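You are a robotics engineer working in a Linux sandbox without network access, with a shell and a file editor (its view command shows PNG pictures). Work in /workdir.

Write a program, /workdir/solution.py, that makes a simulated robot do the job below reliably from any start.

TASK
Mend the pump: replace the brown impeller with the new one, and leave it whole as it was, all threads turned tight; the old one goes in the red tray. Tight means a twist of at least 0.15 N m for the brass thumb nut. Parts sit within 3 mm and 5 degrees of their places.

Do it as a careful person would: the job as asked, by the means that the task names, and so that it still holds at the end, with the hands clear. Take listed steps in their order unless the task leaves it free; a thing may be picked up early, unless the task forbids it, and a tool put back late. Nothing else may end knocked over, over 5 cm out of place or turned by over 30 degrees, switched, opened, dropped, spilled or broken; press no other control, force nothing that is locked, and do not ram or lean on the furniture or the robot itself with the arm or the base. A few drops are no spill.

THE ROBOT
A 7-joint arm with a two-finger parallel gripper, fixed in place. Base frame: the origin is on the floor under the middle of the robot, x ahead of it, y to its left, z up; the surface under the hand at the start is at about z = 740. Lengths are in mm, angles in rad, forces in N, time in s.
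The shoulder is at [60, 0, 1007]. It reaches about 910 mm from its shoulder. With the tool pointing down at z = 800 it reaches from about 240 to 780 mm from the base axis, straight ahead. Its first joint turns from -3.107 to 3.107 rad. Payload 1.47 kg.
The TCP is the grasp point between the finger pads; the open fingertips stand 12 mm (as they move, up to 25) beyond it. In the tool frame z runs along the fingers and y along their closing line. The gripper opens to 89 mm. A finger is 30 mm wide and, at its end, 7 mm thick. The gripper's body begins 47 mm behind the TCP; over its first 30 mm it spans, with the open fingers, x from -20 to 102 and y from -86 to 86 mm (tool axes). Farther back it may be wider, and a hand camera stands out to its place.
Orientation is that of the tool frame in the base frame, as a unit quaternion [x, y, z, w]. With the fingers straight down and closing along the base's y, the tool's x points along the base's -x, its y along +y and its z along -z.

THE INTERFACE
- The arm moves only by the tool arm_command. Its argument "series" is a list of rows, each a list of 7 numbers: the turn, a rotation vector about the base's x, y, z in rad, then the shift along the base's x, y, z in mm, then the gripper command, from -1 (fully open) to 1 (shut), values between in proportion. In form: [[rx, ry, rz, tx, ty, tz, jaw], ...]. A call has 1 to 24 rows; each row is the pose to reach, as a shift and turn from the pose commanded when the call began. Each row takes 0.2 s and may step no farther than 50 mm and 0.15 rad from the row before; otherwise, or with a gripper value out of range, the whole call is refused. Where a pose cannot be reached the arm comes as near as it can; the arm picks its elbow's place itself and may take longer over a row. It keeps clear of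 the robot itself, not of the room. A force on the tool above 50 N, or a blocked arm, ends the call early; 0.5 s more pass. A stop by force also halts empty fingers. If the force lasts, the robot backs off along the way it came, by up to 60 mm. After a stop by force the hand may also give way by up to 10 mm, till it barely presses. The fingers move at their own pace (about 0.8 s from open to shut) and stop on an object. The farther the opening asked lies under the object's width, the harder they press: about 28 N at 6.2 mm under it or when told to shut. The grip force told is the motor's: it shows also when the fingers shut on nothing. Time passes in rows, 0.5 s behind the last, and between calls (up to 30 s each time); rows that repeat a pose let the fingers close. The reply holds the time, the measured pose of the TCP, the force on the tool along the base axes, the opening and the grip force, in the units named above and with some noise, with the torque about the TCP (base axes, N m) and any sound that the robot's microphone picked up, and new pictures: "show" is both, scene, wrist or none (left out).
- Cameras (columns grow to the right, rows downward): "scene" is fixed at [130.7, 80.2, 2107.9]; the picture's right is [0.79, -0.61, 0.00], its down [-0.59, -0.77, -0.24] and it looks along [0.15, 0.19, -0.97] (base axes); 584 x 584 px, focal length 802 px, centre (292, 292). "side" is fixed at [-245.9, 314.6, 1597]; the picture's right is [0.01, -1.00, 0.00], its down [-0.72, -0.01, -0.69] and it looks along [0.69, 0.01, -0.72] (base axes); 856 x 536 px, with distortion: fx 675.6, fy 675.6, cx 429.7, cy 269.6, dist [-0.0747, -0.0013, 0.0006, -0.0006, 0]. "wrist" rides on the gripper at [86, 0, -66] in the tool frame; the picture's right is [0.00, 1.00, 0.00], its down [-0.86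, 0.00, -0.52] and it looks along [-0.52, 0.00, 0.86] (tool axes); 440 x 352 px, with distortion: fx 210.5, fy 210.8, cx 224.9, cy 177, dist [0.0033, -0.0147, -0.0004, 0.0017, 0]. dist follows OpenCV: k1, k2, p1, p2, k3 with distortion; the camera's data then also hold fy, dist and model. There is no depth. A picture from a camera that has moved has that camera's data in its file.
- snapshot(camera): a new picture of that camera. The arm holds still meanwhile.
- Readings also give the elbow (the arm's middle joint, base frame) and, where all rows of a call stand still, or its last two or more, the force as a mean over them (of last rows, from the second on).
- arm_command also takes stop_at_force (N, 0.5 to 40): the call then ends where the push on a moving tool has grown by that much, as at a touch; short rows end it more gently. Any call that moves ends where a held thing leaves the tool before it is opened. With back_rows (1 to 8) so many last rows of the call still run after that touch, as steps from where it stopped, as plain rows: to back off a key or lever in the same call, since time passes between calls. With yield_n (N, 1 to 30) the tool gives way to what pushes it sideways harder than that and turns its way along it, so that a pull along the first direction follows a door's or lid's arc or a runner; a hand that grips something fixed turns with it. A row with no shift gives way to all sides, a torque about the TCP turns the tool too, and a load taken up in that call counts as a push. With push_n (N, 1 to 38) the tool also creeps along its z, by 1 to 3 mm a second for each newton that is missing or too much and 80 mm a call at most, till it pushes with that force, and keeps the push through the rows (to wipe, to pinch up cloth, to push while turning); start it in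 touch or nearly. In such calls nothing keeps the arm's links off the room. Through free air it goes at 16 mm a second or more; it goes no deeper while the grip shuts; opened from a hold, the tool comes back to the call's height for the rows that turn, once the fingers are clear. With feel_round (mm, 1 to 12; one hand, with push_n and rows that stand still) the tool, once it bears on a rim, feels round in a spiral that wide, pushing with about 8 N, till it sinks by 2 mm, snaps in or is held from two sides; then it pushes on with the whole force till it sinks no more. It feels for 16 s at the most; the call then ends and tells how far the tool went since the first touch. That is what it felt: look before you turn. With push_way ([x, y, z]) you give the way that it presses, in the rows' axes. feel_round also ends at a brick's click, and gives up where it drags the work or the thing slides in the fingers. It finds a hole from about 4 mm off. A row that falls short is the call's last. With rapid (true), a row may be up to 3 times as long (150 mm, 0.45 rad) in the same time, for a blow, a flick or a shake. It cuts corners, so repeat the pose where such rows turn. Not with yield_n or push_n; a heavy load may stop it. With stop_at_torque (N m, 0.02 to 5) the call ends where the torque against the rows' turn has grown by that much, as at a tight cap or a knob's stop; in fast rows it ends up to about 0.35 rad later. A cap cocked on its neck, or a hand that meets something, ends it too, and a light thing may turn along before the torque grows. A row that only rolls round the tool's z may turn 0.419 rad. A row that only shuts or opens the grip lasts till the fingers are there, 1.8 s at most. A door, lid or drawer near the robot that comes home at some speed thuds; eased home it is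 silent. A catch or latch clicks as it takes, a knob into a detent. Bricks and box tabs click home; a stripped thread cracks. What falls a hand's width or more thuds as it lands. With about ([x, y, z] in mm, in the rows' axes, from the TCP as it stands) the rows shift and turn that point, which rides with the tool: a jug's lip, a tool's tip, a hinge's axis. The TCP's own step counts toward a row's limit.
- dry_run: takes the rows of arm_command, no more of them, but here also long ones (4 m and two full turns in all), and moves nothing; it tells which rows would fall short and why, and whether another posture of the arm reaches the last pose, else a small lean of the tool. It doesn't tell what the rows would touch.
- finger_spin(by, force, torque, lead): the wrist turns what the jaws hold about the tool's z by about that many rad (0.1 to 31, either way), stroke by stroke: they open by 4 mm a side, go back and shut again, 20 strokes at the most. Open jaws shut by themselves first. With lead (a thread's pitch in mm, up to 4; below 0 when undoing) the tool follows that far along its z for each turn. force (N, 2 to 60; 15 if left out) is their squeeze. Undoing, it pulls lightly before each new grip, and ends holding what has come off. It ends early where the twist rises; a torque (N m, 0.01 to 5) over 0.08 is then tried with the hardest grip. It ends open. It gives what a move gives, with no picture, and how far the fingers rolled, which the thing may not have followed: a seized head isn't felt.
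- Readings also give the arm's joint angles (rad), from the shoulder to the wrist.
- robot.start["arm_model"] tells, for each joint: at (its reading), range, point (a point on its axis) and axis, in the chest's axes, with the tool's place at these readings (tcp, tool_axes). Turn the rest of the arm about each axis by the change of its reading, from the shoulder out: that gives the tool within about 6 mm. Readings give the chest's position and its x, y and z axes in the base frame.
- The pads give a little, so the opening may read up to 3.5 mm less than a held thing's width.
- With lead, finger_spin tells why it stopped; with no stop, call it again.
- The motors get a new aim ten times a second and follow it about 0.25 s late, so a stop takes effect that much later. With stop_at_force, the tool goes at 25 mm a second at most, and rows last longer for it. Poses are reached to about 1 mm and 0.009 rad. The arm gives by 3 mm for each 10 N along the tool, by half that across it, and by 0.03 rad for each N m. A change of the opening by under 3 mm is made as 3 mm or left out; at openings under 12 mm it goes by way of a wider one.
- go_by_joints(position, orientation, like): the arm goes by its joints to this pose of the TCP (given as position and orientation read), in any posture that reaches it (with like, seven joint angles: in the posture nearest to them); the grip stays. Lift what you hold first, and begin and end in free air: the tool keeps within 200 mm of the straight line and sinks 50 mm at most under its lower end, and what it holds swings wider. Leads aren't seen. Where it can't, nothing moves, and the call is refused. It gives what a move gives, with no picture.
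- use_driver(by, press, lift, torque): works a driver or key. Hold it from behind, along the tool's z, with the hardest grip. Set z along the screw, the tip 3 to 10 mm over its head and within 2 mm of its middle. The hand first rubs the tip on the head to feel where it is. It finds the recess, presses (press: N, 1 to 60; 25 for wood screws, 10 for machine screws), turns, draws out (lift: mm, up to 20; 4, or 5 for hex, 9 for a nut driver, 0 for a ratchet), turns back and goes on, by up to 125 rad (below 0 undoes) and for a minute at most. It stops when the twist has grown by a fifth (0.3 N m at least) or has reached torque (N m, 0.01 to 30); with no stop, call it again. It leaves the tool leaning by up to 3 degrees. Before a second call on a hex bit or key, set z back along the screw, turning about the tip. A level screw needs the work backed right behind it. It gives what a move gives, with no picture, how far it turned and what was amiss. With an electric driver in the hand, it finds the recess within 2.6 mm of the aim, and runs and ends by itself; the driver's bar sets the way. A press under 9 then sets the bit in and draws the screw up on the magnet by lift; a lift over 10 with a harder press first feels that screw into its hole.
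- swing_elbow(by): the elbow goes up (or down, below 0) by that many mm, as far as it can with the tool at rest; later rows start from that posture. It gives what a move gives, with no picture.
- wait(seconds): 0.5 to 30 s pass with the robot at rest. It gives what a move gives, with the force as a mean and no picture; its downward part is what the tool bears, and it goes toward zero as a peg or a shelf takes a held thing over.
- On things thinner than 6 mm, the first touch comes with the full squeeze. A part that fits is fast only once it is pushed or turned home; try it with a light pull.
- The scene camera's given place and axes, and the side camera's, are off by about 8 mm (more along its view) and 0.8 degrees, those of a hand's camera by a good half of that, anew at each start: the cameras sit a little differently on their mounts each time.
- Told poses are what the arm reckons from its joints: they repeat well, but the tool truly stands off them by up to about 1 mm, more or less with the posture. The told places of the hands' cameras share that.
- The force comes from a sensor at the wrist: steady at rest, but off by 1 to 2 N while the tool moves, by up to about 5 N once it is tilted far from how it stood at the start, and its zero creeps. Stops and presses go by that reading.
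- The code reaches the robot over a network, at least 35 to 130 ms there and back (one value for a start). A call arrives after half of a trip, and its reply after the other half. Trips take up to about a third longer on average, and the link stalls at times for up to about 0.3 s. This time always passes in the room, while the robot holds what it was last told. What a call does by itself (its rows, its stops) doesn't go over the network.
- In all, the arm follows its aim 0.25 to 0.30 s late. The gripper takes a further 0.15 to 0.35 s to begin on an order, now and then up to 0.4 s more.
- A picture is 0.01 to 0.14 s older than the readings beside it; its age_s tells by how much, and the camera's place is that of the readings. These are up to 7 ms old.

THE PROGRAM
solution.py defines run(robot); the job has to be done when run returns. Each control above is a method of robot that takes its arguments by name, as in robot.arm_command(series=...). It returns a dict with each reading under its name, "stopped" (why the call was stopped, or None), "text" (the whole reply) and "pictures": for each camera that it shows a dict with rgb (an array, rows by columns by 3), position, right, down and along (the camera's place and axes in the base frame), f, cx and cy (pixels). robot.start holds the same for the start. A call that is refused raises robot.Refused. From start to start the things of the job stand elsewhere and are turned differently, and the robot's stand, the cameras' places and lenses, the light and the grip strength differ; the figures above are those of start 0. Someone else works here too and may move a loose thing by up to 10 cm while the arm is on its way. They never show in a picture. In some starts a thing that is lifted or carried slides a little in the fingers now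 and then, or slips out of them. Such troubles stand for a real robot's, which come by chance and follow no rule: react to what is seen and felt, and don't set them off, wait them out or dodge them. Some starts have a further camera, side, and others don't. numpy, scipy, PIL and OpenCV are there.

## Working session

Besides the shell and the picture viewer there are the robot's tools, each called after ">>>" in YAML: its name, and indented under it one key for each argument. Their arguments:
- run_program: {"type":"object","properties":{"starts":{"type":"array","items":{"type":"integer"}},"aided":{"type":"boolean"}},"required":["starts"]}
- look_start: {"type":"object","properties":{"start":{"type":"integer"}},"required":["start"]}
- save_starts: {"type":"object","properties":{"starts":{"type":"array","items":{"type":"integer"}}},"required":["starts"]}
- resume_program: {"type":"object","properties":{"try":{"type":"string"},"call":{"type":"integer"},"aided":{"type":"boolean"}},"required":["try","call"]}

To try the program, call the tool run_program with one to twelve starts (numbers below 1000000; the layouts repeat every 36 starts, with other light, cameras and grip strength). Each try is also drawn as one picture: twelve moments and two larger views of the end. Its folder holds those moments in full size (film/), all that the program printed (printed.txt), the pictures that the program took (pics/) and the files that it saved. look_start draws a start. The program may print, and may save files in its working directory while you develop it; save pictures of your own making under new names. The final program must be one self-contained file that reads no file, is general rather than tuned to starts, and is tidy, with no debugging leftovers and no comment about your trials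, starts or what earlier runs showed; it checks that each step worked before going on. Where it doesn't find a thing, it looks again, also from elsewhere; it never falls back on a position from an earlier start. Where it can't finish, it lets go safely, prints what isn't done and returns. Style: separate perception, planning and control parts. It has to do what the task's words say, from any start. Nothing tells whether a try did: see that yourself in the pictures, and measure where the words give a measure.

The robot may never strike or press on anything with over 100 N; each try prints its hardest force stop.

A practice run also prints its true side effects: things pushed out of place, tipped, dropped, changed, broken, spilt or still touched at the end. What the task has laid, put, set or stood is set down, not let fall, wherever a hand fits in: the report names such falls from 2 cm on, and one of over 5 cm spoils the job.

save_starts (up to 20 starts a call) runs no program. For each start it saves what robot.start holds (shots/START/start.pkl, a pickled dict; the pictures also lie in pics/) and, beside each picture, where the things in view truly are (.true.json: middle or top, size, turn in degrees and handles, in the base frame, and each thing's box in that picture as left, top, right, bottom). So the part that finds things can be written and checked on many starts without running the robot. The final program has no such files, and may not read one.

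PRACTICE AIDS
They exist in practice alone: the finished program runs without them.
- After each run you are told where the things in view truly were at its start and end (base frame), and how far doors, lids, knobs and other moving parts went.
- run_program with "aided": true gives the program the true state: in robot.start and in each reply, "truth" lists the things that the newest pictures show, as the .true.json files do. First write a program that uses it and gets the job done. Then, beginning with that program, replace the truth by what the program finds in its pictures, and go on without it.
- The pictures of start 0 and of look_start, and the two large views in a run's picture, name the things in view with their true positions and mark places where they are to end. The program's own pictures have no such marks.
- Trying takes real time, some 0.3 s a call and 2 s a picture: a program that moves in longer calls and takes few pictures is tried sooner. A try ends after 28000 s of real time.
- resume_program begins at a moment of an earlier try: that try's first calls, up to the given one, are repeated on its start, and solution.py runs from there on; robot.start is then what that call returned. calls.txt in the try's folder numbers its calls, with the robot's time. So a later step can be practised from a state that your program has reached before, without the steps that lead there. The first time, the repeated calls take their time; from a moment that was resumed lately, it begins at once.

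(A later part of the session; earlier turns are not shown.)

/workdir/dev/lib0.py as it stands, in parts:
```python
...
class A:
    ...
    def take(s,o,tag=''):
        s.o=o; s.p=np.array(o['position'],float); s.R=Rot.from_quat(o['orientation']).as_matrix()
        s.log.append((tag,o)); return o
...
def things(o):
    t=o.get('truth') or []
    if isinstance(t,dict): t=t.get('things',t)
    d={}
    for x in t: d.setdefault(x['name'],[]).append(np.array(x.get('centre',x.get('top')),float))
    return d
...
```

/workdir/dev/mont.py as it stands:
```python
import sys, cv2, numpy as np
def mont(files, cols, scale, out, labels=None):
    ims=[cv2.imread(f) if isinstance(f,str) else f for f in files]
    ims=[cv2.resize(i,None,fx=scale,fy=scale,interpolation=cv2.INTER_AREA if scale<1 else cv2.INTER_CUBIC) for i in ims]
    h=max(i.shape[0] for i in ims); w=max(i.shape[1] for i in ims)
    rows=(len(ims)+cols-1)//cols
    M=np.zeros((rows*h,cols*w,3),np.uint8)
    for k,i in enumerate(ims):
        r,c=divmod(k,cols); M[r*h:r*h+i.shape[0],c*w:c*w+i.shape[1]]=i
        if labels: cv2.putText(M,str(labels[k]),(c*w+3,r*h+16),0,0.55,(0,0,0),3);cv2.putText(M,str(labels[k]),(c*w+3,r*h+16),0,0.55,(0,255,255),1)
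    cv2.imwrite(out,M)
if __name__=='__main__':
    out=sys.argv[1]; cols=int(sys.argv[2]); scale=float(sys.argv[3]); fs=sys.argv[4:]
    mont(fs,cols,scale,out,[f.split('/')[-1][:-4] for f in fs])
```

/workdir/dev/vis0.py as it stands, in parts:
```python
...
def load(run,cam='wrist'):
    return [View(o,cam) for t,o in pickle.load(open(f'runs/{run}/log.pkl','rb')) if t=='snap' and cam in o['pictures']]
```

View /workdir/dev/v/a.png

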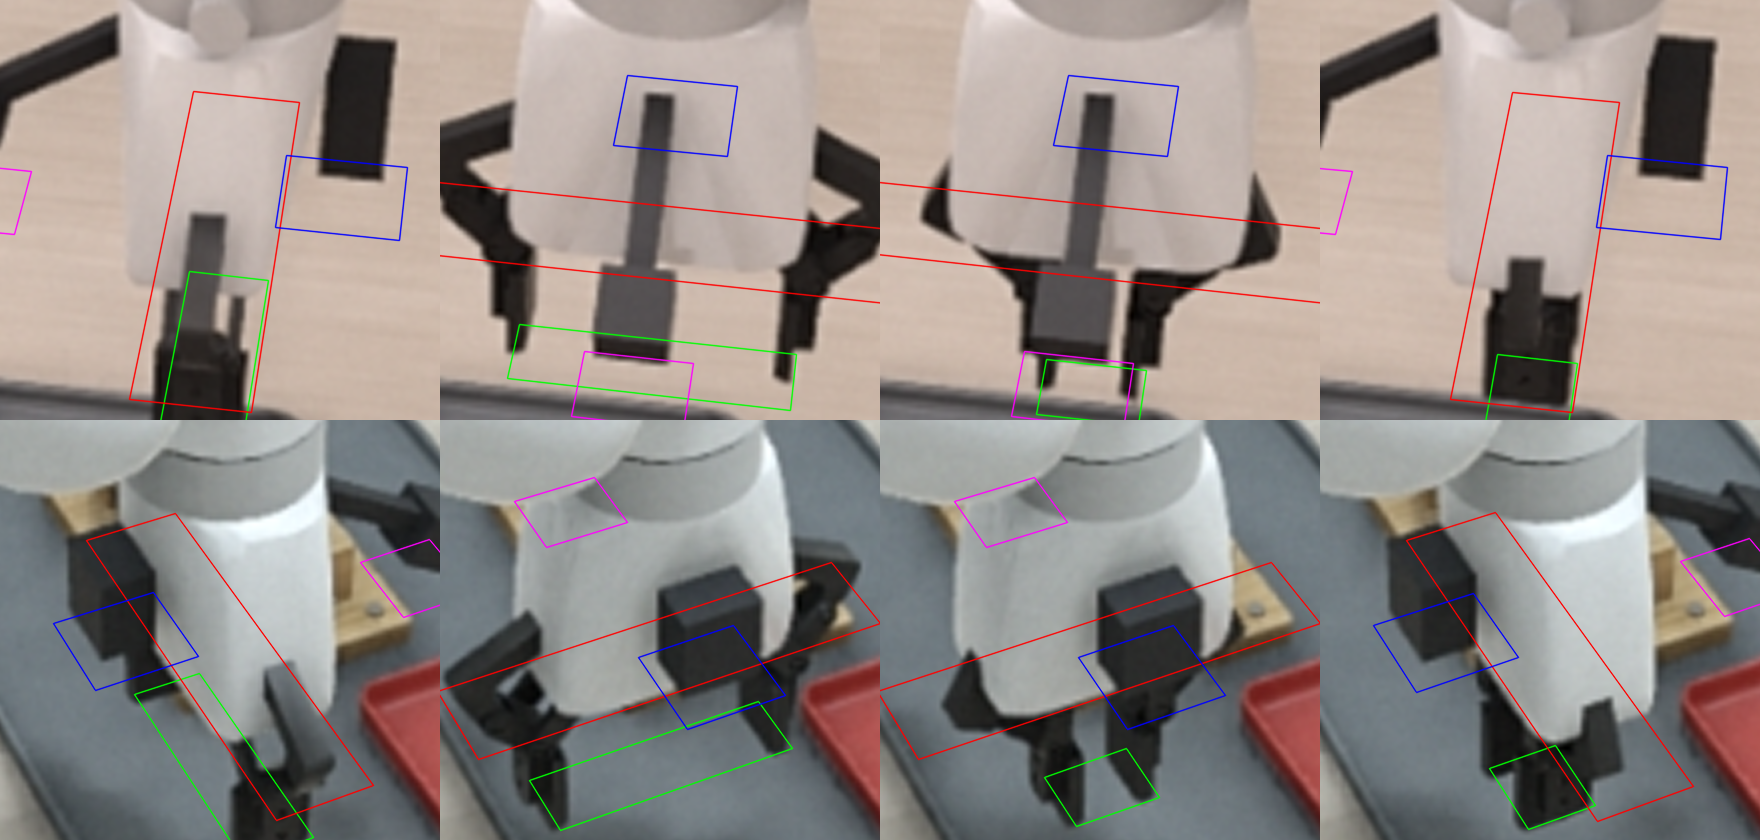

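```bash
mkdir -p /workdir/src; cd /workdir; cat > src/a_perception.py <<'E'
"""Mend the pump: take it apart, swap the impeller and put it together again.

Lengths are in mm, angles in rad, forces in N. A pose is a 4 x 4 matrix. A thing's own
frame has its origin in the middle of its foot. The tool's `roll` is the compass
direction of its x axis, on which the hand camera sits.
"""
import re

import cv2
import numpy as np
from scipy.optimize import least_squares
from scipy.spatial.transform import Rotation


# ======================================================================================
# Geometry and the shapes of the things
# ======================================================================================

def pose(x=0.0, y=0.0, z=0.0, yaw=0.0):
    c, s = np.cos(yaw), np.sin(yaw)
    return np.array([[c, -s, 0, x], [s, c, 0, y], [0, 0, 1, z], [0, 0, 0, 1.0]])


def nudge(step):
    """The pose for a small step: three shifts, then a rotation vector."""
    out = pose(*step[:3])
    out[:3, :3] = Rotation.from_rotvec(step[3:]).as_matrix()
    return out


def apply(frame, points):
    return np.asarray(points, float) @ frame[:3, :3].T + frame[:3, 3]


def yaw_of(frame):
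    return np.arctan2(frame[1, 0], frame[0, 0])


def tilt_of(frame):
    return np.arccos(min(1.0, abs(frame[2, 2])))


def wrap(angle, period=2 * np.pi):
    return (angle + period / 2) % period - period / 2


def apart(a, b):
    """Level distance between two poses."""
    return np.linalg.norm(a[:2, 3] - b[:2, 3])


def arc(x, y, z, r, n, start=0.0, end=2 * np.pi):
    """Edge samples on a level arc, as rows of point and tangent."""
    a = start + (end - start) * (np.arange(n) + 0.5) / n
    return np.column_stack([x + r * np.cos(a), y + r * np.sin(a), z + 0 * a,
                            -np.sin(a), np.cos(a), 0 * a])


def line(a, b, n):
    a, b = np.array(a, float), np.array(b, float)
    t = (np.arange(n)[:, None] + 0.5) / n
    return np.hstack([a + t * (b - a), np.tile((b - a) / np.linalg.norm(b - a), (n, 1))])


def oblong(hx, hy, z, corner, n):
    """The straight sides of a level rectangle, less its corners."""
    sides = [line((corner - hx, s * hy, z), (hx - corner, s * hy, z), n) for s in (-1, 1)]
    ends = [line((s * hx, corner - hy, z), (s * hx, hy - corner, z), round(n * hy / hx))
            for s in (-1, 1)]
    return np.vstack(sides + ends)


def ears(root, tip, half, z):
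    """The outline of two ears that stand out along x."""
    parts = [line((s * tip, 2 - half, z), (s * tip, half - 2, z), 5) for s in (-1, 1)]
    parts += [line((s * root, t * half, z), (s * (tip - 2), t * half, z), 6)
              for s in (-1, 1) for t in (-1, 1)]
    return np.vstack(parts)


def cylinder(x, y, r, z0, z1):
    return 1, x, y, r, r, z0, z1


def block(x, y, hx, hy, z0, z1):
    return 0, x, y, hx, hy, z0, z1


class Shape:
    """Edges to fit, upright solids that hide and obstruct, and spots of known colour.

    `period` is the yaw after which the shape looks the same; 0 for a round one.
    """

    def __init__(self, edges, solids, spots, period):
        self.edges = np.vstack(edges)
        self.solids = np.array(solids, float)
        self.spots = [(colour, np.array(points, float)[:, :3]) for colour, points in spots]
        self.period = period
        self.height = self.solids[:, 6].max()

    def carrying(self, other, at):
        """This shape with another one fixed to it at the offset `at`."""
        x, y, z = at
        return Shape([self.edges, other.edges + (x, y, z, 0, 0, 0)],
                     np.vstack([self.solids, other.solids + (0, x, y, 0, 0, z, z)]),
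                     self.spots + [(c, points + at) for c, points in other.spots], self.period)


def impeller_shape(colour):
    turns = np.arange(6) * np.pi / 3
    vanes = [line(*apply(pose(yaw=a), [(11, side, 11), (25, side, 11)]), 4)
             for a in turns for side in (-1.2, 1.2)]
    return Shape([arc(0, 0, 3.3, 27.2, 42), arc(0, 0, 30, 7.9, 16)] + vanes,
                 [cylinder(0, 0, 27, 0, 3.3), cylinder(0, 0, 8, 3.3, 31)],
                 [(colour, np.vstack([arc(0, 0, 4, 20, 9), arc(0, 0, 31, 3, 3)]))], np.pi / 3)


STUD_X, STUD_TOP, RIM_Z, COVER_THICK, SHAFT_TOP = 56.0, 136.0, 120.0, 5.0, 123.3

PUMP = Shape(
    [oblong(85.3, 60.2, 13.2, 4, 16), arc(0, 0, RIM_Z, 39.1, 40), arc(0, 0, RIM_Z, 31.7, 32),
     ears(43, 65.9, 9.9, RIM_Z)]
    + [arc(s * 73.3, t * 45.1, 18, 3.8, 6) for s in (-1, 1) for t in (-1, 1)],
    [block(0, 0, 85, 60, 0, 13), cylinder(0, 0, 44, 13, 92), cylinder(0, 0, 39, 92, RIM_Z),
     block(-55, 0, 9, 42, 13, 52), block(55, 0, 9, 42, 13, 52), block(22, 55, 7, 30, 100, 114),
     block(0, 0, 66, 10, 110, RIM_Z), cylinder(-STUD_X, 0, 3, RIM_Z, STUD_TOP),
     cylinder(STUD_X, 0, 3, RIM_Z, STUD_TOP)],
    [("wood", oblong(78, 54, 13, 0, 5)), ("blue", line((22, 48, 112), (22, 78, 112), 4))],
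    2 * np.pi)
COVER = Shape(
    [arc(0, 0, 5, 39, 44), arc(0, 0, 24, 16.6, 20), arc(0, 0, 24, 11.7, 20), ears(43, 67, 11, 5),
     arc(-STUD_X, 0, 5, 3.6, 8), arc(STUD_X, 0, 5, 3.6, 8)],
    [cylinder(0, 0, 39, 0, 5), block(0, 0, 67, 11, 0, 5), cylinder(0, 0, 17, 5, 24)],
    [("grey", arc(0, 0, 5, 33, 10))], np.pi)
NUT = Shape([arc(0, 0, 15, 11.26, 28), arc(0, 0, 15, 2.75, 8), arc(0, 0, 0.5, 11.26, 20)],
            [cylinder(0, 0, 11.3, 0, 15)],
            [("brass", np.vstack([arc(0, 0, 15, 7.5, 6), arc(0, 0, 6, 10, 6)]))], 0)
STRAINER = Shape([arc(0, 0, 31, 25.8, 48), arc(0, 0, 0.5, 25.8, 48)], [cylinder(0, 0, 26, 0, 32)],
                 [("black", arc(0, 0, 32, 18, 8))], 0)
OLD_IMPELLER, NEW_IMPELLER = impeller_shape("brown"), impeller_shape("white")
RED_TRAY = Shape(
    [oblong(65, 50, 18, 14, 14), oblong(61, 46, 18, 14, 14)],
    [block(0, 0, 65, 50, 0, 4)] + [block(s * 63, 0, 2, 50, 4, 18) for s in (-1, 1)]
    + [block(0, s * 48, 65, 2, 4, 18) for s in (-1, 1)],
    [("red", np.vstack([oblong(56, 41, 10, 0, 5), oblong(35, 22, 4, 0, 3)]))], np.pi)


def fingertip(gap):
    """How far the fingertips stand beyond the TCP at this opening."""
    return float(np.interp(gap, (0, 23, 36, 52, 70, 89), (24, 25.1, 24.8, 22.9, 18.5, 12)))


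def finger_solids(gap):
    """The fingers as solids in the tool's frame."""
    tip, inner = fingertip(gap), gap / 2
    return np.array([solid for s in (-1, 1) for solid in (
        block(0, s * (inner + 4), 16, 5, tip - 45, tip + 1),
        block(0, s * (inner + 10), 18, 10, tip - 55, tip - 18),
        block(0, s * (inner + 25), 18, 25, -70, tip - 42))])


# ======================================================================================
# Perception
# ======================================================================================

def ramp(value, low, high):
    return np.clip((value - low) / (high - low), 0, 1)


def hidden(points, eye, frame, solids):
    """Which points the solids, standing in `frame`, hide from the eye."""
    back = np.linalg.inv(frame)
    start = apply(back, points)[:, None]
    way = apply(back, eye) - start
    way = np.where(np.abs(way) < 1e-6, 1e-6, way)
    middle = np.column_stack([solids[:, 1:3], solids[:, 5:].mean(1)])
    half = np.column_stack([solids[:, 3:5], (solids[:, 6] - solids[:, 5]) / 2]) - 0.4
    t0, t1 = (middle - half - start) / way, (middle + half - start) / way
    enter = np.maximum(np.minimum(t0, t1).max(2), 1.5 / np.linalg.norm(way, axis=2))
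    leave = np.minimum(np.maximum(t0, t1).min(2), 1)
    offset, flat = (start - middle)[..., :2], way[..., :2]
    nearest = np.clip(-(offset * flat).sum(2) / (flat ** 2).sum(2), enter, leave)
    in_circle = np.linalg.norm(offset + nearest[..., None] * flat, axis=2) < half[:, 0]
    return ((enter < leave) & (in_circle | (solids[:, 0] == 0))).any(1)


class View:
    """One picture with its camera. `mount` corrects the told place of the camera."""

    def __init__(self, picture, mount=None, tool=None, gap=None):
        axes = np.column_stack([picture["right"], picture["down"], picture["along"]])
        self.told = pose(*picture["position"])
        self.told[:3, :3] = Rotation.from_matrix(axes).as_matrix()
        self.camera = self.told if mount is None else self.told @ mount
        self.focal = np.array([picture["f"], picture.get("fy", picture["f"])])
        self.centre = np.array([picture["cx"], picture["cy"]])
        self.lens = np.array(picture.get("dist", np.zeros(5)), float)
        self.tool, self.gap = tool, gap
        self.image = cv2.GaussianBlur(np.asarray(picture["rgb"], np.float32), (0, 0), 0.7)
        self.bright = np.percentile(self.image.mean(2), 90)
        self.slope = [cv2.Sobel(self.image, -1, dx, 1 - dx, scale=25 / self.bright)
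                      for dx in (1, 0)]
        self.colours = self._colours()

    def _colours(self):
        r, g, b = np.moveaxis(cv2.GaussianBlur(self.image, (0, 0), 1), 2, 0)
        total = r + g + b + 15
        light, yellow = (r + g + b) / (3 * self.bright), (g - b) / total
        red, blue = (r - 2 * g + b) / total, (b - r) / total
        plain = ramp(np.abs(blue), 0.18, 0.12)
        warm = ramp(red, 0.12, 0.07) * ramp(-blue, 0.03, 0.08)
        return {"blue": ramp(blue, 0.14, 0.22), "red": ramp(red, 0.06, 0.13),
                "wood": warm * ramp(yellow, 0.045, 0.075), "brass": warm * ramp(yellow, 0.08, 0.16),
                "brown": warm * ramp(yellow, 0.04, 0.08) * ramp(light, 0.9, 0.7),
                "black": plain * ramp(light, 0.55, 0.38), "white": plain * ramp(light, 0.45, 0.7),
                "grey": plain * ramp(light, 0.3, 0.45) * ramp(-blue, 0.07, 0.03)}

    def project(self, points, camera=None):
        camera = self.camera if camera is None else camera
        local = (points - camera[:3, 3]) @ camera[:3, :3]
        depth = np.maximum(local[..., 2], 1.0)
        x, y = (np.clip(local[..., i] / depth, -1.6, 1.6) for i in (0, 1))
        k1, k2, p1, p2, k3 = self.lens
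        r2 = x * x + y * y
        swell = 1 + r2 * (k1 + r2 * (k2 + r2 * k3))
        return np.stack([x * swell + 2 * p1 * x * y + p2 * (r2 + 2 * x * x),
                         y * swell + 2 * p2 * x * y + p1 * (r2 + 2 * y * y)],
                        -1) * self.focal + self.centre

    def inside(self, pixels, border=3):
        high = np.array(self.image.shape[1::-1]) - 1 - border
        return ((pixels >= border) & (pixels <= high)).all(-1)

    def read(self, layer, pixels, *more):
        """The values of an image layer at these pixels, 0 outside the picture."""
        col = np.clip(np.rint(pixels[..., 0]), 0, layer.shape[1] - 1).astype(int)
        row = np.clip(np.rint(pixels[..., 1]), 0, layer.shape[0] - 1).astype(int)
        return layer[(row, col) + more] * self.inside(pixels, 0)

    def shows(self, points, others):
        """Which points are in the picture and not behind the fingers or the other things."""
        seen = self.inside(self.project(points))
        fingers = [] if self.tool is None else [(self.tool, finger_solids(self.gap))]
        for frame, solids in list(others) + fingers:
            seen &= ~hidden(points, self.camera[:3, 3], frame, solids)
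        return seen

    def normals(self, points, tangents):
        pixels = self.project(points)
        along = self.project(points + tangents) - pixels
        along /= np.linalg.norm(along, axis=-1, keepdims=True) + 1e-9
        return pixels, along[..., ::-1] * (-1, 1)

    def find_edges(self, pixels, normals, reach):
        """How far along each normal the best edge lies, and how strong it is."""
        steps = np.arange(-reach - 0.5, reach + 0.6, 0.5)
        grid = (pixels[:, None] + steps[:, None] * normals[:, None]).astype(np.float32)
        gx, gy = (cv2.remap(s, grid, None, cv2.INTER_CUBIC) for s in self.slope)
        nx, ny = normals[:, 0, None, None], normals[:, 1, None, None]
        across = np.linalg.norm(gx * nx + gy * ny, axis=2)
        clean = across - np.linalg.norm(gy * nx - gx * ny, axis=2)
        before, here, after = across[:, :-2], across[:, 1:-1], across[:, 2:]
        strength = np.maximum(clean[:, 1:-1], 0) * (here >= before) * (here >= after)
        best = (np.sqrt(strength) * np.exp(-0.5 * (steps[1:-1] / reach) ** 2)).argmax(1)
        pick = np.arange(len(best)), best
        bend = np.minimum(before[pick] - 2 * here[pick] + after[pick], -1e-6)
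        between = np.clip(0.25 * (before[pick] - after[pick]) / bend, -0.25, 0.25)
        return steps[best + 1] + between, strength[pick]

    def edge_layers(self, slack):
        """For each of eight directions, how clear an edge lies within `slack` pixels."""
        gx, gy = self.slope
        xx, yy, xy = (gx * gx).sum(2), (gy * gy).sum(2), (gx * gy).sum(2)
        facing, strength = 0.5 * np.arctan2(2 * xy, xx - yy), ramp(np.sqrt(xx + yy), 3, 12)
        disc = cv2.getStructuringElement(cv2.MORPH_ELLIPSE, (2 * slack + 1,) * 2)
        return np.dstack([cv2.dilate((strength * np.cos(facing - k * np.pi / 8) ** 10)
                                     .astype(np.float32), disc) for k in range(8)])


class Sighting:
    """Where a shape was fitted, and how well the pictures bear that out (0 to 1)."""

    def __init__(self, frame, edges, colour, shown):
        self.frame, self.edges, self.colour, self.shown = frame, edges, colour, shown
        self.score = edges * (0.4 + 0.6 * colour) * ramp(shown, 0.1, 0.3)


def visible_edges(view, shape, frame, others):
    points = apply(frame, shape.edges[:, :3])
    seen = view.shows(points, [(frame, shape.solids)] + others)
    own = shape.edges[seen]
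    return (own[:, :3], *view.normals(points[seen], own[:, 3:] @ frame[:3, :3].T))


def judge(views, shape, frame, others):
    """How much of the shape's outline and colour the pictures show at this pose."""
    hits, tints = [np.zeros(0)], []
    for view in views:
        _, pixels, normals = visible_edges(view, shape, frame, others)
        if len(pixels):
            offset, strength = view.find_edges(pixels, normals, 2)
            hits.append(ramp(np.abs(offset), 1.5, 0.8) * ramp(strength, 1, 4))
        for colour, spots in shape.spots:
            points = apply(frame, spots)
            points = points[view.shows(points, [(frame, shape.solids)] + others)]
            if len(points):
                tints.append(view.read(view.colours[colour], view.project(points)).mean())
    hits = np.concatenate(hits)
    return Sighting(frame, hits.sum() / max(len(hits), 1), np.mean(tints or [0.0]),
                    len(hits) / (len(views) * len(shape.edges)))


def fit(views, shape, frame, play, others=(), reaches=(5, 3, 2, 1.5), mount_play=None):
    """Move a shape's edges onto those in the pictures.

    `play` is how far each shift and turn in the shape's own axes is expected to be off;
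    0 holds it fixed. With `mount_play` the cameras' common mount is fitted as well, and
    the views keep the result.
    """
    others = list(others)
    play = np.r_[play, np.zeros(6) if mount_play is None else mount_play]
    free, cameras = play > 0, [view.camera for view in views]

    def unpack(x):
        step = np.zeros(12)
        step[free] = x * play[free]
        return frame @ nudge(step[:6]), nudge(step[6:])

    def misfit(x, matches):
        moved, mount = unpack(x)
        return np.concatenate([0.3 * x] + [
            weight * ((view.project(apply(moved, own), camera @ mount) - found) * normals).sum(1)
            for view, camera, own, found, normals, weight in matches])

    x = np.zeros(free.sum())
    for reach in reaches:
        matches = []
        for view, camera in zip(views, cameras):
            own, pixels, normals = visible_edges(view, shape, unpack(x)[0], others)
            if len(own):
                offset, strength = view.find_edges(pixels, normals, reach)
                matches.append((view, camera, own, pixels + offset[:, None] * normals, normals,
                                np.sqrt(ramp(strength, 1, 12))))
        x = least_squares(misfit, x, args=(matches,), loss="cauchy", f_scale=reach / 4,
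                          max_nfev=12).x
        for view, camera in zip(views, cameras):
            view.camera = camera @ unpack(x)[1]
    return judge(views, shape, unpack(x)[0], others)


def sliding(shape, shift=20.0, rise=0.0, turn=0.2):
    """The play of a thing that stands upright."""
    return np.array([shift, shift, rise, 0, 0, turn if shape.period else 0])


def search(view, shape, around, radius, others=(), rise=0.0, keep=4):
    """Sightings of an upright shape within `radius` of a pose, the best first."""
    scale = view.focal[0] / np.linalg.norm(view.camera[:3, 3] - around[:3, 3])
    step = max(2.0, 2.5 / scale)
    axis = np.arange(-radius, radius + step, step)
    places = np.stack(np.meshgrid(axis, axis, [0.0]), -1).reshape(-1, 3)
    places = places[np.linalg.norm(places, axis=1) <= radius] + around[:3, 3]
    places = places[view.inside(view.project(places + (0, 0, shape.height / 2)), 0)]
    middle = visible_edges(view, shape, around, [])[0]
    open_edges = ~hidden(shape.edges[:, :3], (0, 0, 1e4), pose(), shape.solids)
    edges = shape.edges[open_edges & (shape.edges[:, 2] > 1)]
    edges = edges[::max(1, len(edges) // 60)]
    span = np.linalg.norm(edges[:, :2], axis=1).mean()
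    turns = max(1, int(np.ceil(shape.period * span / (2.5 * step))))
    layers, found = view.edge_layers(2), []
    for yaw in yaw_of(around) + wrap(np.arange(turns) * shape.period / turns, shape.period or 1):
        turn = pose(yaw=yaw)
        tint = np.mean([view.read(view.colours[colour],
                                  view.project(places[:, None] + apply(turn, spots))).mean(1)
                        for colour, spots in shape.spots], 0)
        likely = np.flatnonzero(tint > max(0.15, 0.6 * tint.max(initial=0)))
        pixels, normals = view.normals(places[likely, None] + apply(turn, edges[:, :3]),
                                       apply(turn, edges[:, 3:]))
        facing = np.rint(np.arctan2(normals[..., 1], normals[..., 0]) * 8 / np.pi).astype(int) % 8
        score = view.read(layers, pixels, facing).mean(1) * (0.4 + 0.6 * tint[likely])
        found += [(score[k], *places[likely[k]], yaw) for k in np.argsort(-score)[:40]]
    starts = []
    for _, *place in sorted(found, reverse=True):
        if len(starts) < keep and all(apart(pose(*place), s) > 2.5 * step for s in starts):
            starts.append(pose(*place))
    fits = [fit([view], shape, start, sliding(shape, rise=rise), others, (4, 2.5, 1.5))
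            for start in starts]
    return sorted(fits, key=lambda sighting: -sighting.score)
E
sed -i '/middle = visible_edges(view, shape, around, \[\])\[0\]/d' src/a_perception.py
cat > dev/pv.py <<'E'
import sys,pickle,json,time,glob,numpy as np,cv2
sys.path.insert(0,'/workdir/src'); sys.path.insert(0,'/workdir/dev')
from a_perception import *
from mont import mont
np.set_printoptions(precision=2, suppress=True, linewidth=200)
def tool_of(o):
    T=pose(*o['position']); T[:3,:3]=Rotation.from_quat(o['orientation']).as_matrix(); return T
def oldviews(run,mount=None):
    return [View(o['pictures']['wrist'],mount,tool_of(o),o['finger_gap']) for t,o in pickle.load(open(f'/workdir/runs/{run}/log.pkl','rb')) if t=='snap' and 'wrist' in o['pictures']]
def draw(v,items,sc=3,box=None,others=()):
    im=cv2.resize(np.clip(v.image[...,::-1],0,255).astype(np.uint8),None,fx=sc,fy=sc,interpolation=cv2.INTER_CUBIC)
    for sh,T in items:
        own,px,n=visible_edges(v,sh,T,list(others))
        if not len(px): continue
        off,st=v.find_edges(px,n,2)
        for p,o,s in zip(px,off,st):
            cv2.circle(im,(int((p[0]+.5)*sc*16-8),int((p[1]+.5)*sc*16-8)),20,(0,255,0) if abs(o)<1 and s>2.5 else (0,0,255),-1,cv2.LINE_AA,4)
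    if box is None: return im
    if np.isscalar(box):
        sh,T=items[0]; c=v.project(T[:3,3]+[0,0,sh.height*.7]); im=cv2.copyMakeBorder(im,*[box*sc*2]*4,cv2.BORDER_CONSTANT)
        x,y=(np.clip(c,0,v.image.shape[1::-1])*sc).astype(int)+box*sc*2; return im[y-box*sc:y+box*sc,x-box*sc:x+box*sc]
    return im[box[1]*sc:box[3]*sc,box[0]*sc:box[2]*sc]
WHOLE=PUMP.carrying(COVER,(0,0,120)).carrying(NUT,(-56,0,125)).carrying(NUT,(56,0,125)).carrying(STRAINER,(0,0,125))
def truth(s):
    T={}
    for cam in('scene','side','wrist'):
        for x in json.load(open(f'/workdir/shots/{s}/pics/000_{cam}.true.json'))['things']: T.setdefault(x['name'],x)
    return T
def S(s): return f'xy={s.frame[:3,3]} yaw={np.degrees(yaw_of(s.frame)):.1f} e={s.edges:.2f} c={s.colour:.2f} sh={s.shown:.2f} S={s.score:.2f}'
E
cat > dev/t1.py <<'E'
from pv import *
ims=[]
for s in range(0,40):
    o=pickle.load(open(f'shots/{s}/start.pkl','rb')); v=View(o['pictures']['scene']); T=truth(s)
    t=time.time(); c=v.camera[:3,3]+v.camera[:3,2]*(746-v.camera[2,3])/v.camera[2,2]
    r=search(v,WHOLE,pose(*c),600,rise=15)
    print(s,f'{time.time()-t:.1f}s',r[0].frame[:2,3]-T['grey pump cover']['centre'][:2],S(r[0]),[round(x.score,2) for x in r[1:] if apart(x.frame,r[0].frame)>30])
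    ims.append(draw(v,[(WHOLE,r[0].frame)],2,70))
mont(ims,8,0.8,'dev/v/a.png')
E
python3 dev/t1.py
```

```text
0 7.4s [ 5.25 -0.38] xy=[327.25 462.62 726.78] yaw=-44.9 e=0.85 c=0.79 sh=0.60 S=0.74 [np.float64(0.21)]
1 8.9s [-2.98  2.89] xy=[213.02 571.89 743.82] yaw=-44.3 e=0.83 c=0.94 sh=0.59 S=0.80 [np.float64(0.21), np.float64(0.21), np.float64(0.19)]
2 8.1s [-11.57  -9.34] xy=[310.43 453.66 740.77] yaw=-45.1 e=0.82 c=0.89 sh=0.60 S=0.77 [np.float64(0.15)]
3 8.9s [ 2.22 -4.04] xy=[359.22 494.96 745.71] yaw=-44.4 e=0.82 c=0.70 sh=0.59 S=0.67 [np.float64(0.21)]
4 9.2s [ 2.04 -9.78] xy=[359.04 559.22 736.69] yaw=-45.0 e=0.92 c=0.63 sh=0.64 S=0.72 []
5 8.1s [14.29  3.93] xy=[336.29 466.93 753.51] yaw=-44.4 e=0.75 c=0.74 sh=0.59 S=0.63 [np.float64(0.21), np.float64(0.19)]
6 7.6s [7.6 0.5] xy=[329.6  605.5  745.93] yaw=-44.5 e=0.85 c=0.30 sh=0.60 S=0.50 [np.float64(0.24), np.float64(0.22), np.float64(0.22)]
7 7.5s [-4.34 -9.16] xy=[281.66 630.84 737.46] yaw=-44.8 e=0.86 c=0.62 sh=0.60 S=0.66 [np.float64(0.2), np.float64(0.2)]
8 9.1s [3.99 5.19] xy=[395.99 468.19 753.87] yaw=-44.3 e=0.84 c=0.98 sh=0.57 S=0.83 [np.float64(0.24), np.float64(0.22)]
9 8.7s [3.75 2.06] xy=[289.75 571.06 741.62] yaw=-45.6 e=0.81 c=0.46 sh=0.59 S=0.55 [np.float64(0.18)]
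10 9.0s [-2.73 21.24] xy=[354.27 520.24 744.33] yaw=134.9 e=0.88 c=0.88 sh=0.57 S=0.82 [np.float64(0.22), np.float64(0.2), np.float64(0.19)]
11 9.0s [ 1.86 -2.11] xy=[217.86 566.89 753.65] yaw=-44.2 e=0.81 c=0.35 sh=0.60 S=0.49 [np.float64(0.2)]
12 7.3s [2.27 1.19] xy=[324.27 606.19 747.2 ] yaw=-44.1 e=0.83 c=0.52 sh=0.60 S=0.59 [np.float64(0.21), np.float64(0.2), np.float64(0.19)]
13 10.0s [ 8.32 -4.36] xy=[400.32 529.64 743.21] yaw=-44.7 e=0.79 c=0.52 sh=0.60 S=0.56 [np.float64(0.21)]
14 7.1s [-12.4   10.43] xy=[379.6  615.43 729.87] yaw=-44.5 e=0.85 c=0.78 sh=0.60 S=0.74 [np.float64(0.23)]
15 8.7s [ 7.73 -2.66] xy=[435.73 566.34 737.89] yaw=-44.4 e=0.78 c=0.42 sh=0.61 S=0.51 [np.float64(0.2), np.float64(0.19), np.float64(0.18)]
16 10.4s [-3.14 -4.26] xy=[388.86 529.74 733.73] yaw=-45.5 e=0.87 c=0.57 sh=0.58 S=0.65 [np.float64(0.19)]
17 9.6s [-11.53   5.07] xy=[380.47 539.07 744.28] yaw=135.4 e=0.89 c=1.00 sh=0.59 S=0.89 [np.float64(0.19)]
18 8.1s [11.86 -6.19] xy=[262.86 598.81 746.98] yaw=-45.2 e=0.84 c=0.72 sh=0.60 S=0.70 [np.float64(0.24)]
19 8.7s [ 9.92 17.7 ] xy=[366.92 516.7  748.03] yaw=-45.1 e=0.74 c=0.46 sh=0.62 S=0.50 []
20 8.7s [ 5.73 -9.32] xy=[433.73 559.68 748.05] yaw=-45.3 e=0.85 c=0.54 sh=0.59 S=0.62 [np.float64(0.21), np.float64(0.21)]
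21 9.2s [-1.19 -2.09] xy=[284.81 566.91 735.21] yaw=-44.8 e=0.82 c=0.29 sh=0.60 S=0.47 [np.float64(0.21), np.float64(0.19)]
22 7.9s [-13.87  14.13] xy=[272.13 583.13 759.97] yaw=-45.1 e=0.83 c=0.99 sh=0.58 S=0.83 [np.float64(0.19)]
23 8.1s [11.77  3.94] xy=[439.77 502.94 758.15] yaw=-45.1 e=0.86 c=0.87 sh=0.57 S=0.79 [np.float64(0.2), np.float64(0.18)]
24 8.3s [2.02 0.13] xy=[465.02 534.13 750.27] yaw=-44.7 e=0.84 c=0.53 sh=0.61 S=0.60 []
25 8.9s [3.23 0.22] xy=[325.23 463.22 752.27] yaw=-45.3 e=0.85 c=1.00 sh=0.60 S=0.85 []
26 9.2s [22.24 -2.35] xy=[414.24 602.65 746.  ] yaw=-44.9 e=0.83 c=0.64 sh=0.57 S=0.65 [np.float64(0.23), np.float64(0.23)]
27 7.7s [26.48  8.04] xy=[418.48 542.04 746.24] yaw=-45.8 e=0.87 c=0.57 sh=0.60 S=0.64 [np.float64(0.26), np.float64(0.22)]
28 8.0s [-2.32  3.75] xy=[248.68 537.75 741.76] yaw=-45.5 e=0.87 c=0.70 sh=0.61 S=0.71 []
29 9.1s [-2.97 -9.09] xy=[283.03 559.91 742.81] yaw=-44.4 e=0.81 c=0.53 sh=0.59 S=0.58 [np.float64(0.18)]
30 7.6s [ 1.97 20.85] xy=[393.97 625.85 757.81] yaw=-44.6 e=0.81 c=0.28 sh=0.60 S=0.46 [np.float64(0.24), np.float64(0.23)]
31 7.9s [13.99  2.16] xy=[299.99 571.16 732.83] yaw=-45.5 e=0.84 c=0.36 sh=0.60 S=0.51 [np.float64(0.21), np.float64(0.2), np.float64(0.19)]
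32 9.1s [7.92 2.83] xy=[470.92 536.83 765.89] yaw=-44.4 e=0.85 c=0.97 sh=0.58 S=0.83 []
33 8.6s [-0.23  3.24] xy=[356.77 502.24 752.01] yaw=-44.7 e=0.89 c=0.91 sh=0.59 S=0.85 []
34 9.5s [13.1 -7.8] xy=[299.1  491.2  737.21] yaw=-45.9 e=0.86 c=0.65 sh=0.60 S=0.68 [np.float64(0.21)]
35 9.2s [-11.    3.4] xy=[417.  502.4 758.3] yaw=134.4 e=0.84 c=0.90 sh=0.58 S=0.79 []
36 6.0s [0.19 6.19] xy=[322.19 469.19 746.16] yaw=-45.7 e=0.85 c=0.69 sh=0.60 S=0.69 [np.float64(0.21), np.float64(0.2), np.float64(0.2)]
37 8.7s [ 1.48 -4.07] xy=[217.48 564.93 745.01] yaw=-44.8 e=0.90 c=0.52 sh=0.63 S=0.64 [np.float64(0.22), np.float64(0.19)]
38 9.1s [ -5.5  -13.83] xy=[316.5  449.17 727.79] yaw=134.2 e=0.79 c=0.31 sh=0.61 S=0.46 []
39 6.7s [-11.45  15.74] xy=[345.55 514.74 753.27] yaw=-45.3 e=0.80 c=0.66 sh=0.61 S=0.63 [np.float64(0.23)]
```

View /workdir/dev/v/a.png

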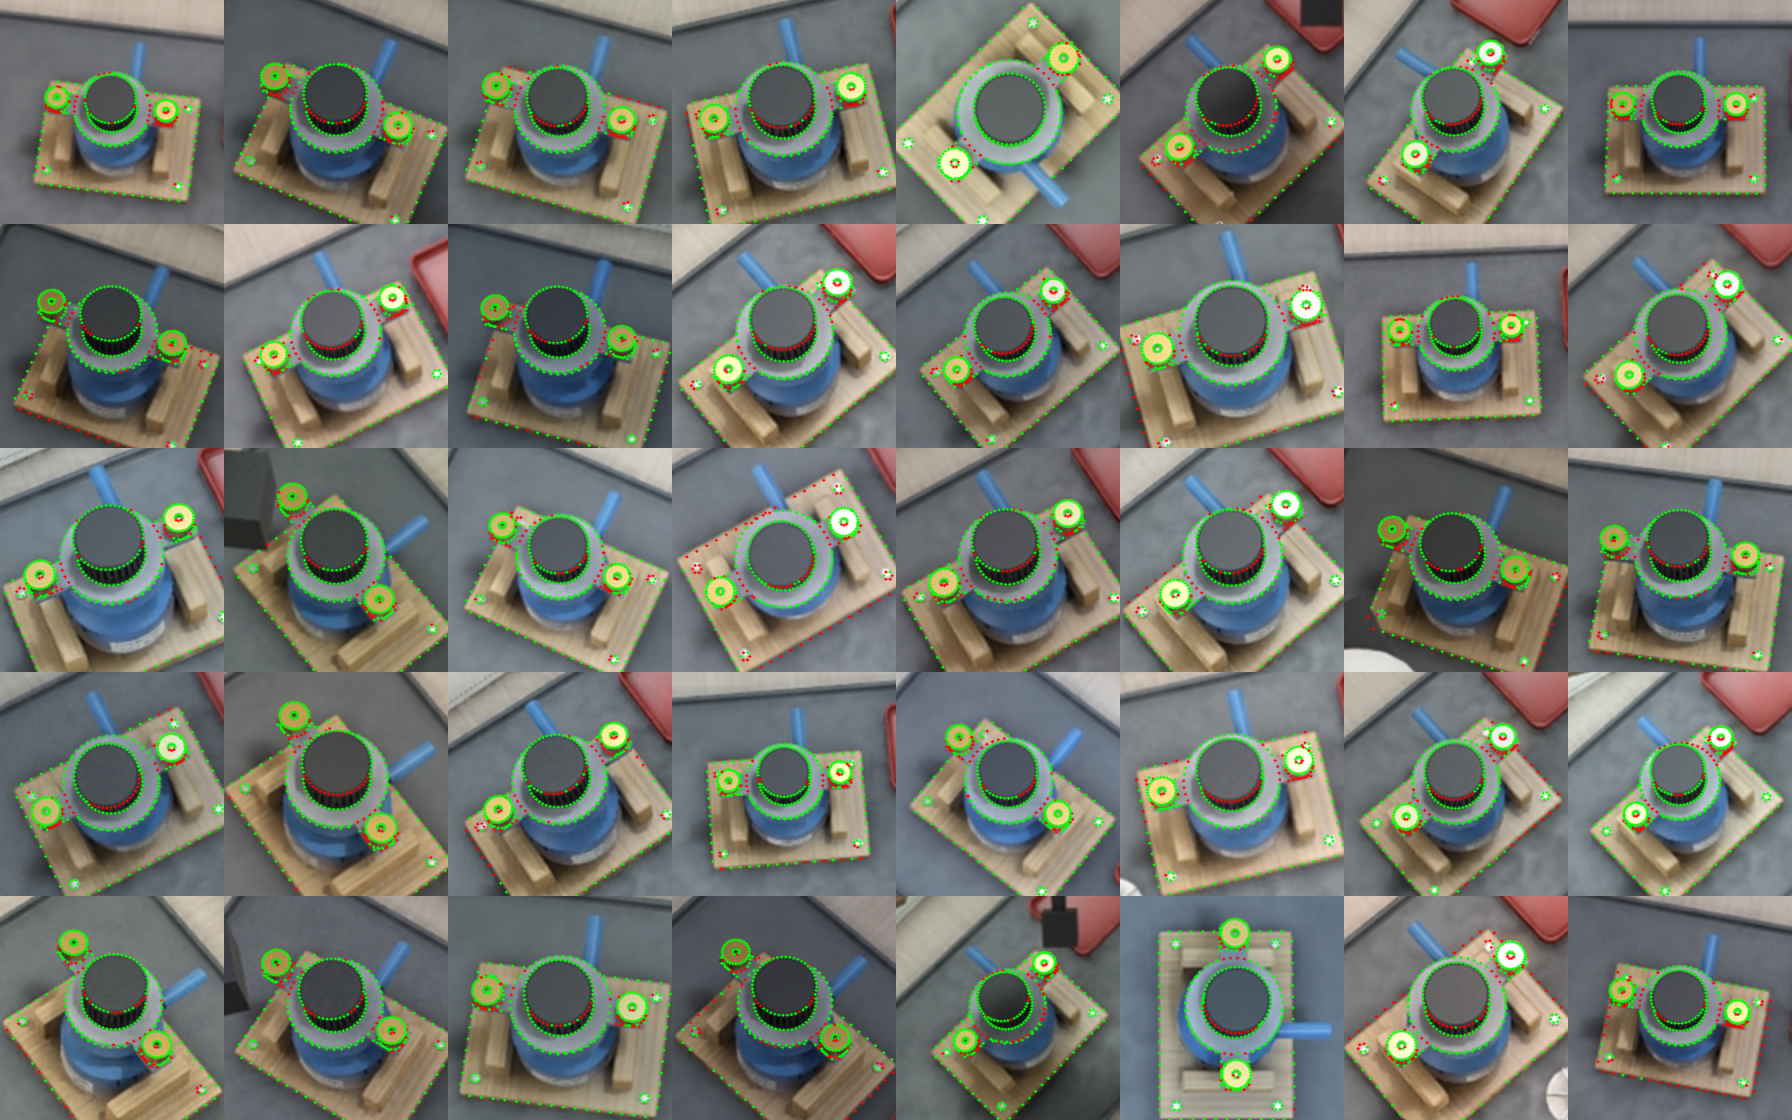

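```bash
cd /workdir; cat > dev/t2.py <<'E'
from pv import *
rows={}
ims=[]
for s in range(40):
  o=pickle.load(open(f'shots/{s}/start.pkl','rb')); T=truth(s)
  for cam in('scene','side'):
    v=View(o['pictures'][cam]); c=T['grey pump cover']['centre']
    r=search(v,WHOLE,pose(c[0],c[1],746,-np.pi/4),40,rise=15,keep=2)[0]
    if r.edges<.6: continue
    F=r.frame
    if abs(wrap(yaw_of(F)+np.pi/4))>1: F=F@pose(yaw=np.pi)
    d=F[:3,3]-[c[0],c[1],746]
    def col(P,vis=True):
        P=np.array(P,float)[:,:3]
        if vis: P=P[v.shows(P,[(F,WHOLE.solids)])]
        if len(P)==0: return None
        px=v.project(P); return np.median(v.image[np.rint(px[:,1]).astype(int).clip(0,v.image.shape[0]-1),np.rint(px[:,0]).astype(int).clip(0,v.image.shape[1]-1)],0)
    A=lambda P:apply(F,np.array(P,float)[:,:3])
    n=np.array(T['new impeller']['centre'])+d; rt=np.array(T['pump scrap']['top'])+d
    C=dict(tray=col(A(oblong(100,80,0,0,6))),wood=col(A(oblong(78,54,13,0,5))),blue=col(A(line((22,48,112),(22,78,112),4))),
      cover=col(A(arc(0,0,125,33,10))),nutA=col(A(arc(-56,0,140,7.5,8))),nutB=col(A(arc(56,0,140,7.5,8))),strainer=col(A(arc(0,0,157,15,8))),
      imp=col(arc(n[0],n[1],n[2]-8,18,12)),red=col(arc(rt[0],rt[1],rt[2],25,12)),table=col(A(oblong(300,165,-6,0,8))))
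    lum=v.image.mean(2); m=lum>np.percentile(lum,50); gw=np.median((v.image/lum[...,None].clip(1))[m],0)
    for k,x in C.items():
        if x is not None: rows.setdefault(k,[]).append(np.r_[x,v.bright,gw,C['tray']])
pickle.dump(rows,open('dev/cols.pkl','wb'))
E
python3 dev/t2.py; cat > dev/t3.py <<'E'
from pv import *
rows=pickle.load(open('dev/cols.pkl','rb'))
for mode in('raw','gw','tray'):
  print(mode,'  light | yellow | red | blue   (2%,50%,98%)')
  for k,R in rows.items():
    R=np.array(R); x=R[:,:3]
    if mode=='gw': x=x/R[:,4:7]
    if mode=='tray': x=x/R[:,7:]*R[:,7:].mean(1,keepdims=True)
    r,g,b=x.T; t=r+g+b+15
    print(f'{k:9}',*[np.percentile(q,[2,50,98]).round(2) for q in((r+g+b)/3/R[:,3],(g-b)/t,(r-2*g+b)/t,(b-r)/t)],len(R))
E
python3 dev/t3.py
```

```text
raw   light | yellow | red | blue   (2%,50%,98%)
tray      [0.38 0.58 0.62] [-0.04 -0.01  0.01] [-0.02 -0.    0.01] [-0.    0.02  0.07] 80
wood      [0.56 0.78 0.88] [0.04 0.07 0.1 ] [-0.04 -0.03  0.  ] [-0.16 -0.11 -0.06] 80
cover     [0.49 0.77 0.86] [-0.03 -0.01  0.01] [-0.03 -0.    0.01] [-0.01  0.03  0.07] 80
nutA      [0.48 0.74 1.2 ] [0.07 0.15 0.18] [-0.12 -0.09 -0.05] [-0.27 -0.2  -0.07] 80
nutB      [0.49 0.76 1.3 ] [0.   0.14 0.17] [-0.11 -0.08 -0.  ] [-0.26 -0.2  -0.  ] 80
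strainer  [0.26 0.42 0.52] [-0.04 -0.01  0.01] [-0.02 -0.    0.02] [-0.01  0.03  0.08] 80
imp       [0.71 0.94 1.06] [-0.02  0.    0.02] [-0.02 -0.01  0.01] [-0.02  0.    0.04] 80
red       [0.45 0.62 0.8 ] [-0.02  0.    0.03] [0.12 0.2  0.29] [-0.31 -0.2  -0.12] 79
table     [0.72 0.96 0.99] [-0.    0.02  0.03] [-0.02 -0.01  0.01] [-0.06 -0.03  0.01] 80
gw   light | yellow | red | blue   (2%,50%,98%)
tray      [0.38 0.58 0.63] [-0.04 -0.03 -0.02] [-0.    0.01  0.01] [0.04 0.05 0.07] 80
wood      [0.56 0.78 0.88] [0.03 0.05 0.07] [-0.03 -0.02 -0.  ] [-0.12 -0.09 -0.05] 80
cover     [0.49 0.78 0.86] [-0.04 -0.03 -0.02] [-0.    0.01  0.01] [0.04 0.06 0.06] 80
nutA      [0.47 0.74 1.19] [0.05 0.14 0.17] [-0.11 -0.09 -0.05] [-0.24 -0.18 -0.03] 80
nutB      [0.48 0.75 1.3 ] [-0.02  0.13  0.16] [-0.11 -0.08  0.01] [-0.23 -0.18  0.04] 80
strainer  [0.26 0.42 0.52] [-0.04 -0.03 -0.02] [-0.    0.01  0.02] [0.04 0.05 0.07] 80
imp       [0.71 0.94 1.06] [-0.02 -0.02 -0.  ] [-0.    0.    0.01] [0.01 0.03 0.04] 80
red       [0.45 0.61 0.79] [-0.02 -0.01  0.  ] [0.12 0.2  0.27] [-0.27 -0.18 -0.09] 79
table     [0.72 0.96 0.99] [-0.   -0.    0.01] [-0.    0.    0.01] [-0.02 -0.    0.  ] 80
tray   light | yellow | red | blue   (2%,50%,98%)
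tray      [0.38 0.58 0.62] [0. 0. 0.] [0. 0. 0.] [0. 0. 0.] 80
wood      [0.57 0.79 0.88] [0.05 0.08 0.1 ] [-0.03 -0.01  0.  ] [-0.17 -0.14 -0.1 ] 80
cover     [0.49 0.77 0.86] [-0.01  0.    0.01] [-0.01 -0.    0.01] [-0.01  0.    0.01] 80
nutA      [0.48 0.76 1.2 ] [0.07 0.15 0.18] [-0.09 -0.08 -0.04] [-0.28 -0.23 -0.09] 80
nutB      [0.49 0.77 1.3 ] [0.01 0.15 0.17] [-0.09 -0.07  0.01] [-0.27 -0.23 -0.01] 80
strainer  [0.26 0.42 0.52] [-0.01 -0.    0.  ] [-0.01  0.    0.01] [-0.01 -0.    0.01] 80
imp       [0.71 0.94 1.06] [0.01 0.01 0.02] [-0.01 -0.    0.01] [-0.04 -0.03 -0.01] 80
red       [0.46 0.62 0.8 ] [0.01 0.01 0.02] [0.12 0.21 0.29] [-0.33 -0.24 -0.14] 79
table     [0.72 0.96 0.99] [0.02 0.03 0.04] [-0.01 -0.    0.01] [-0.07 -0.06 -0.05] 80
```

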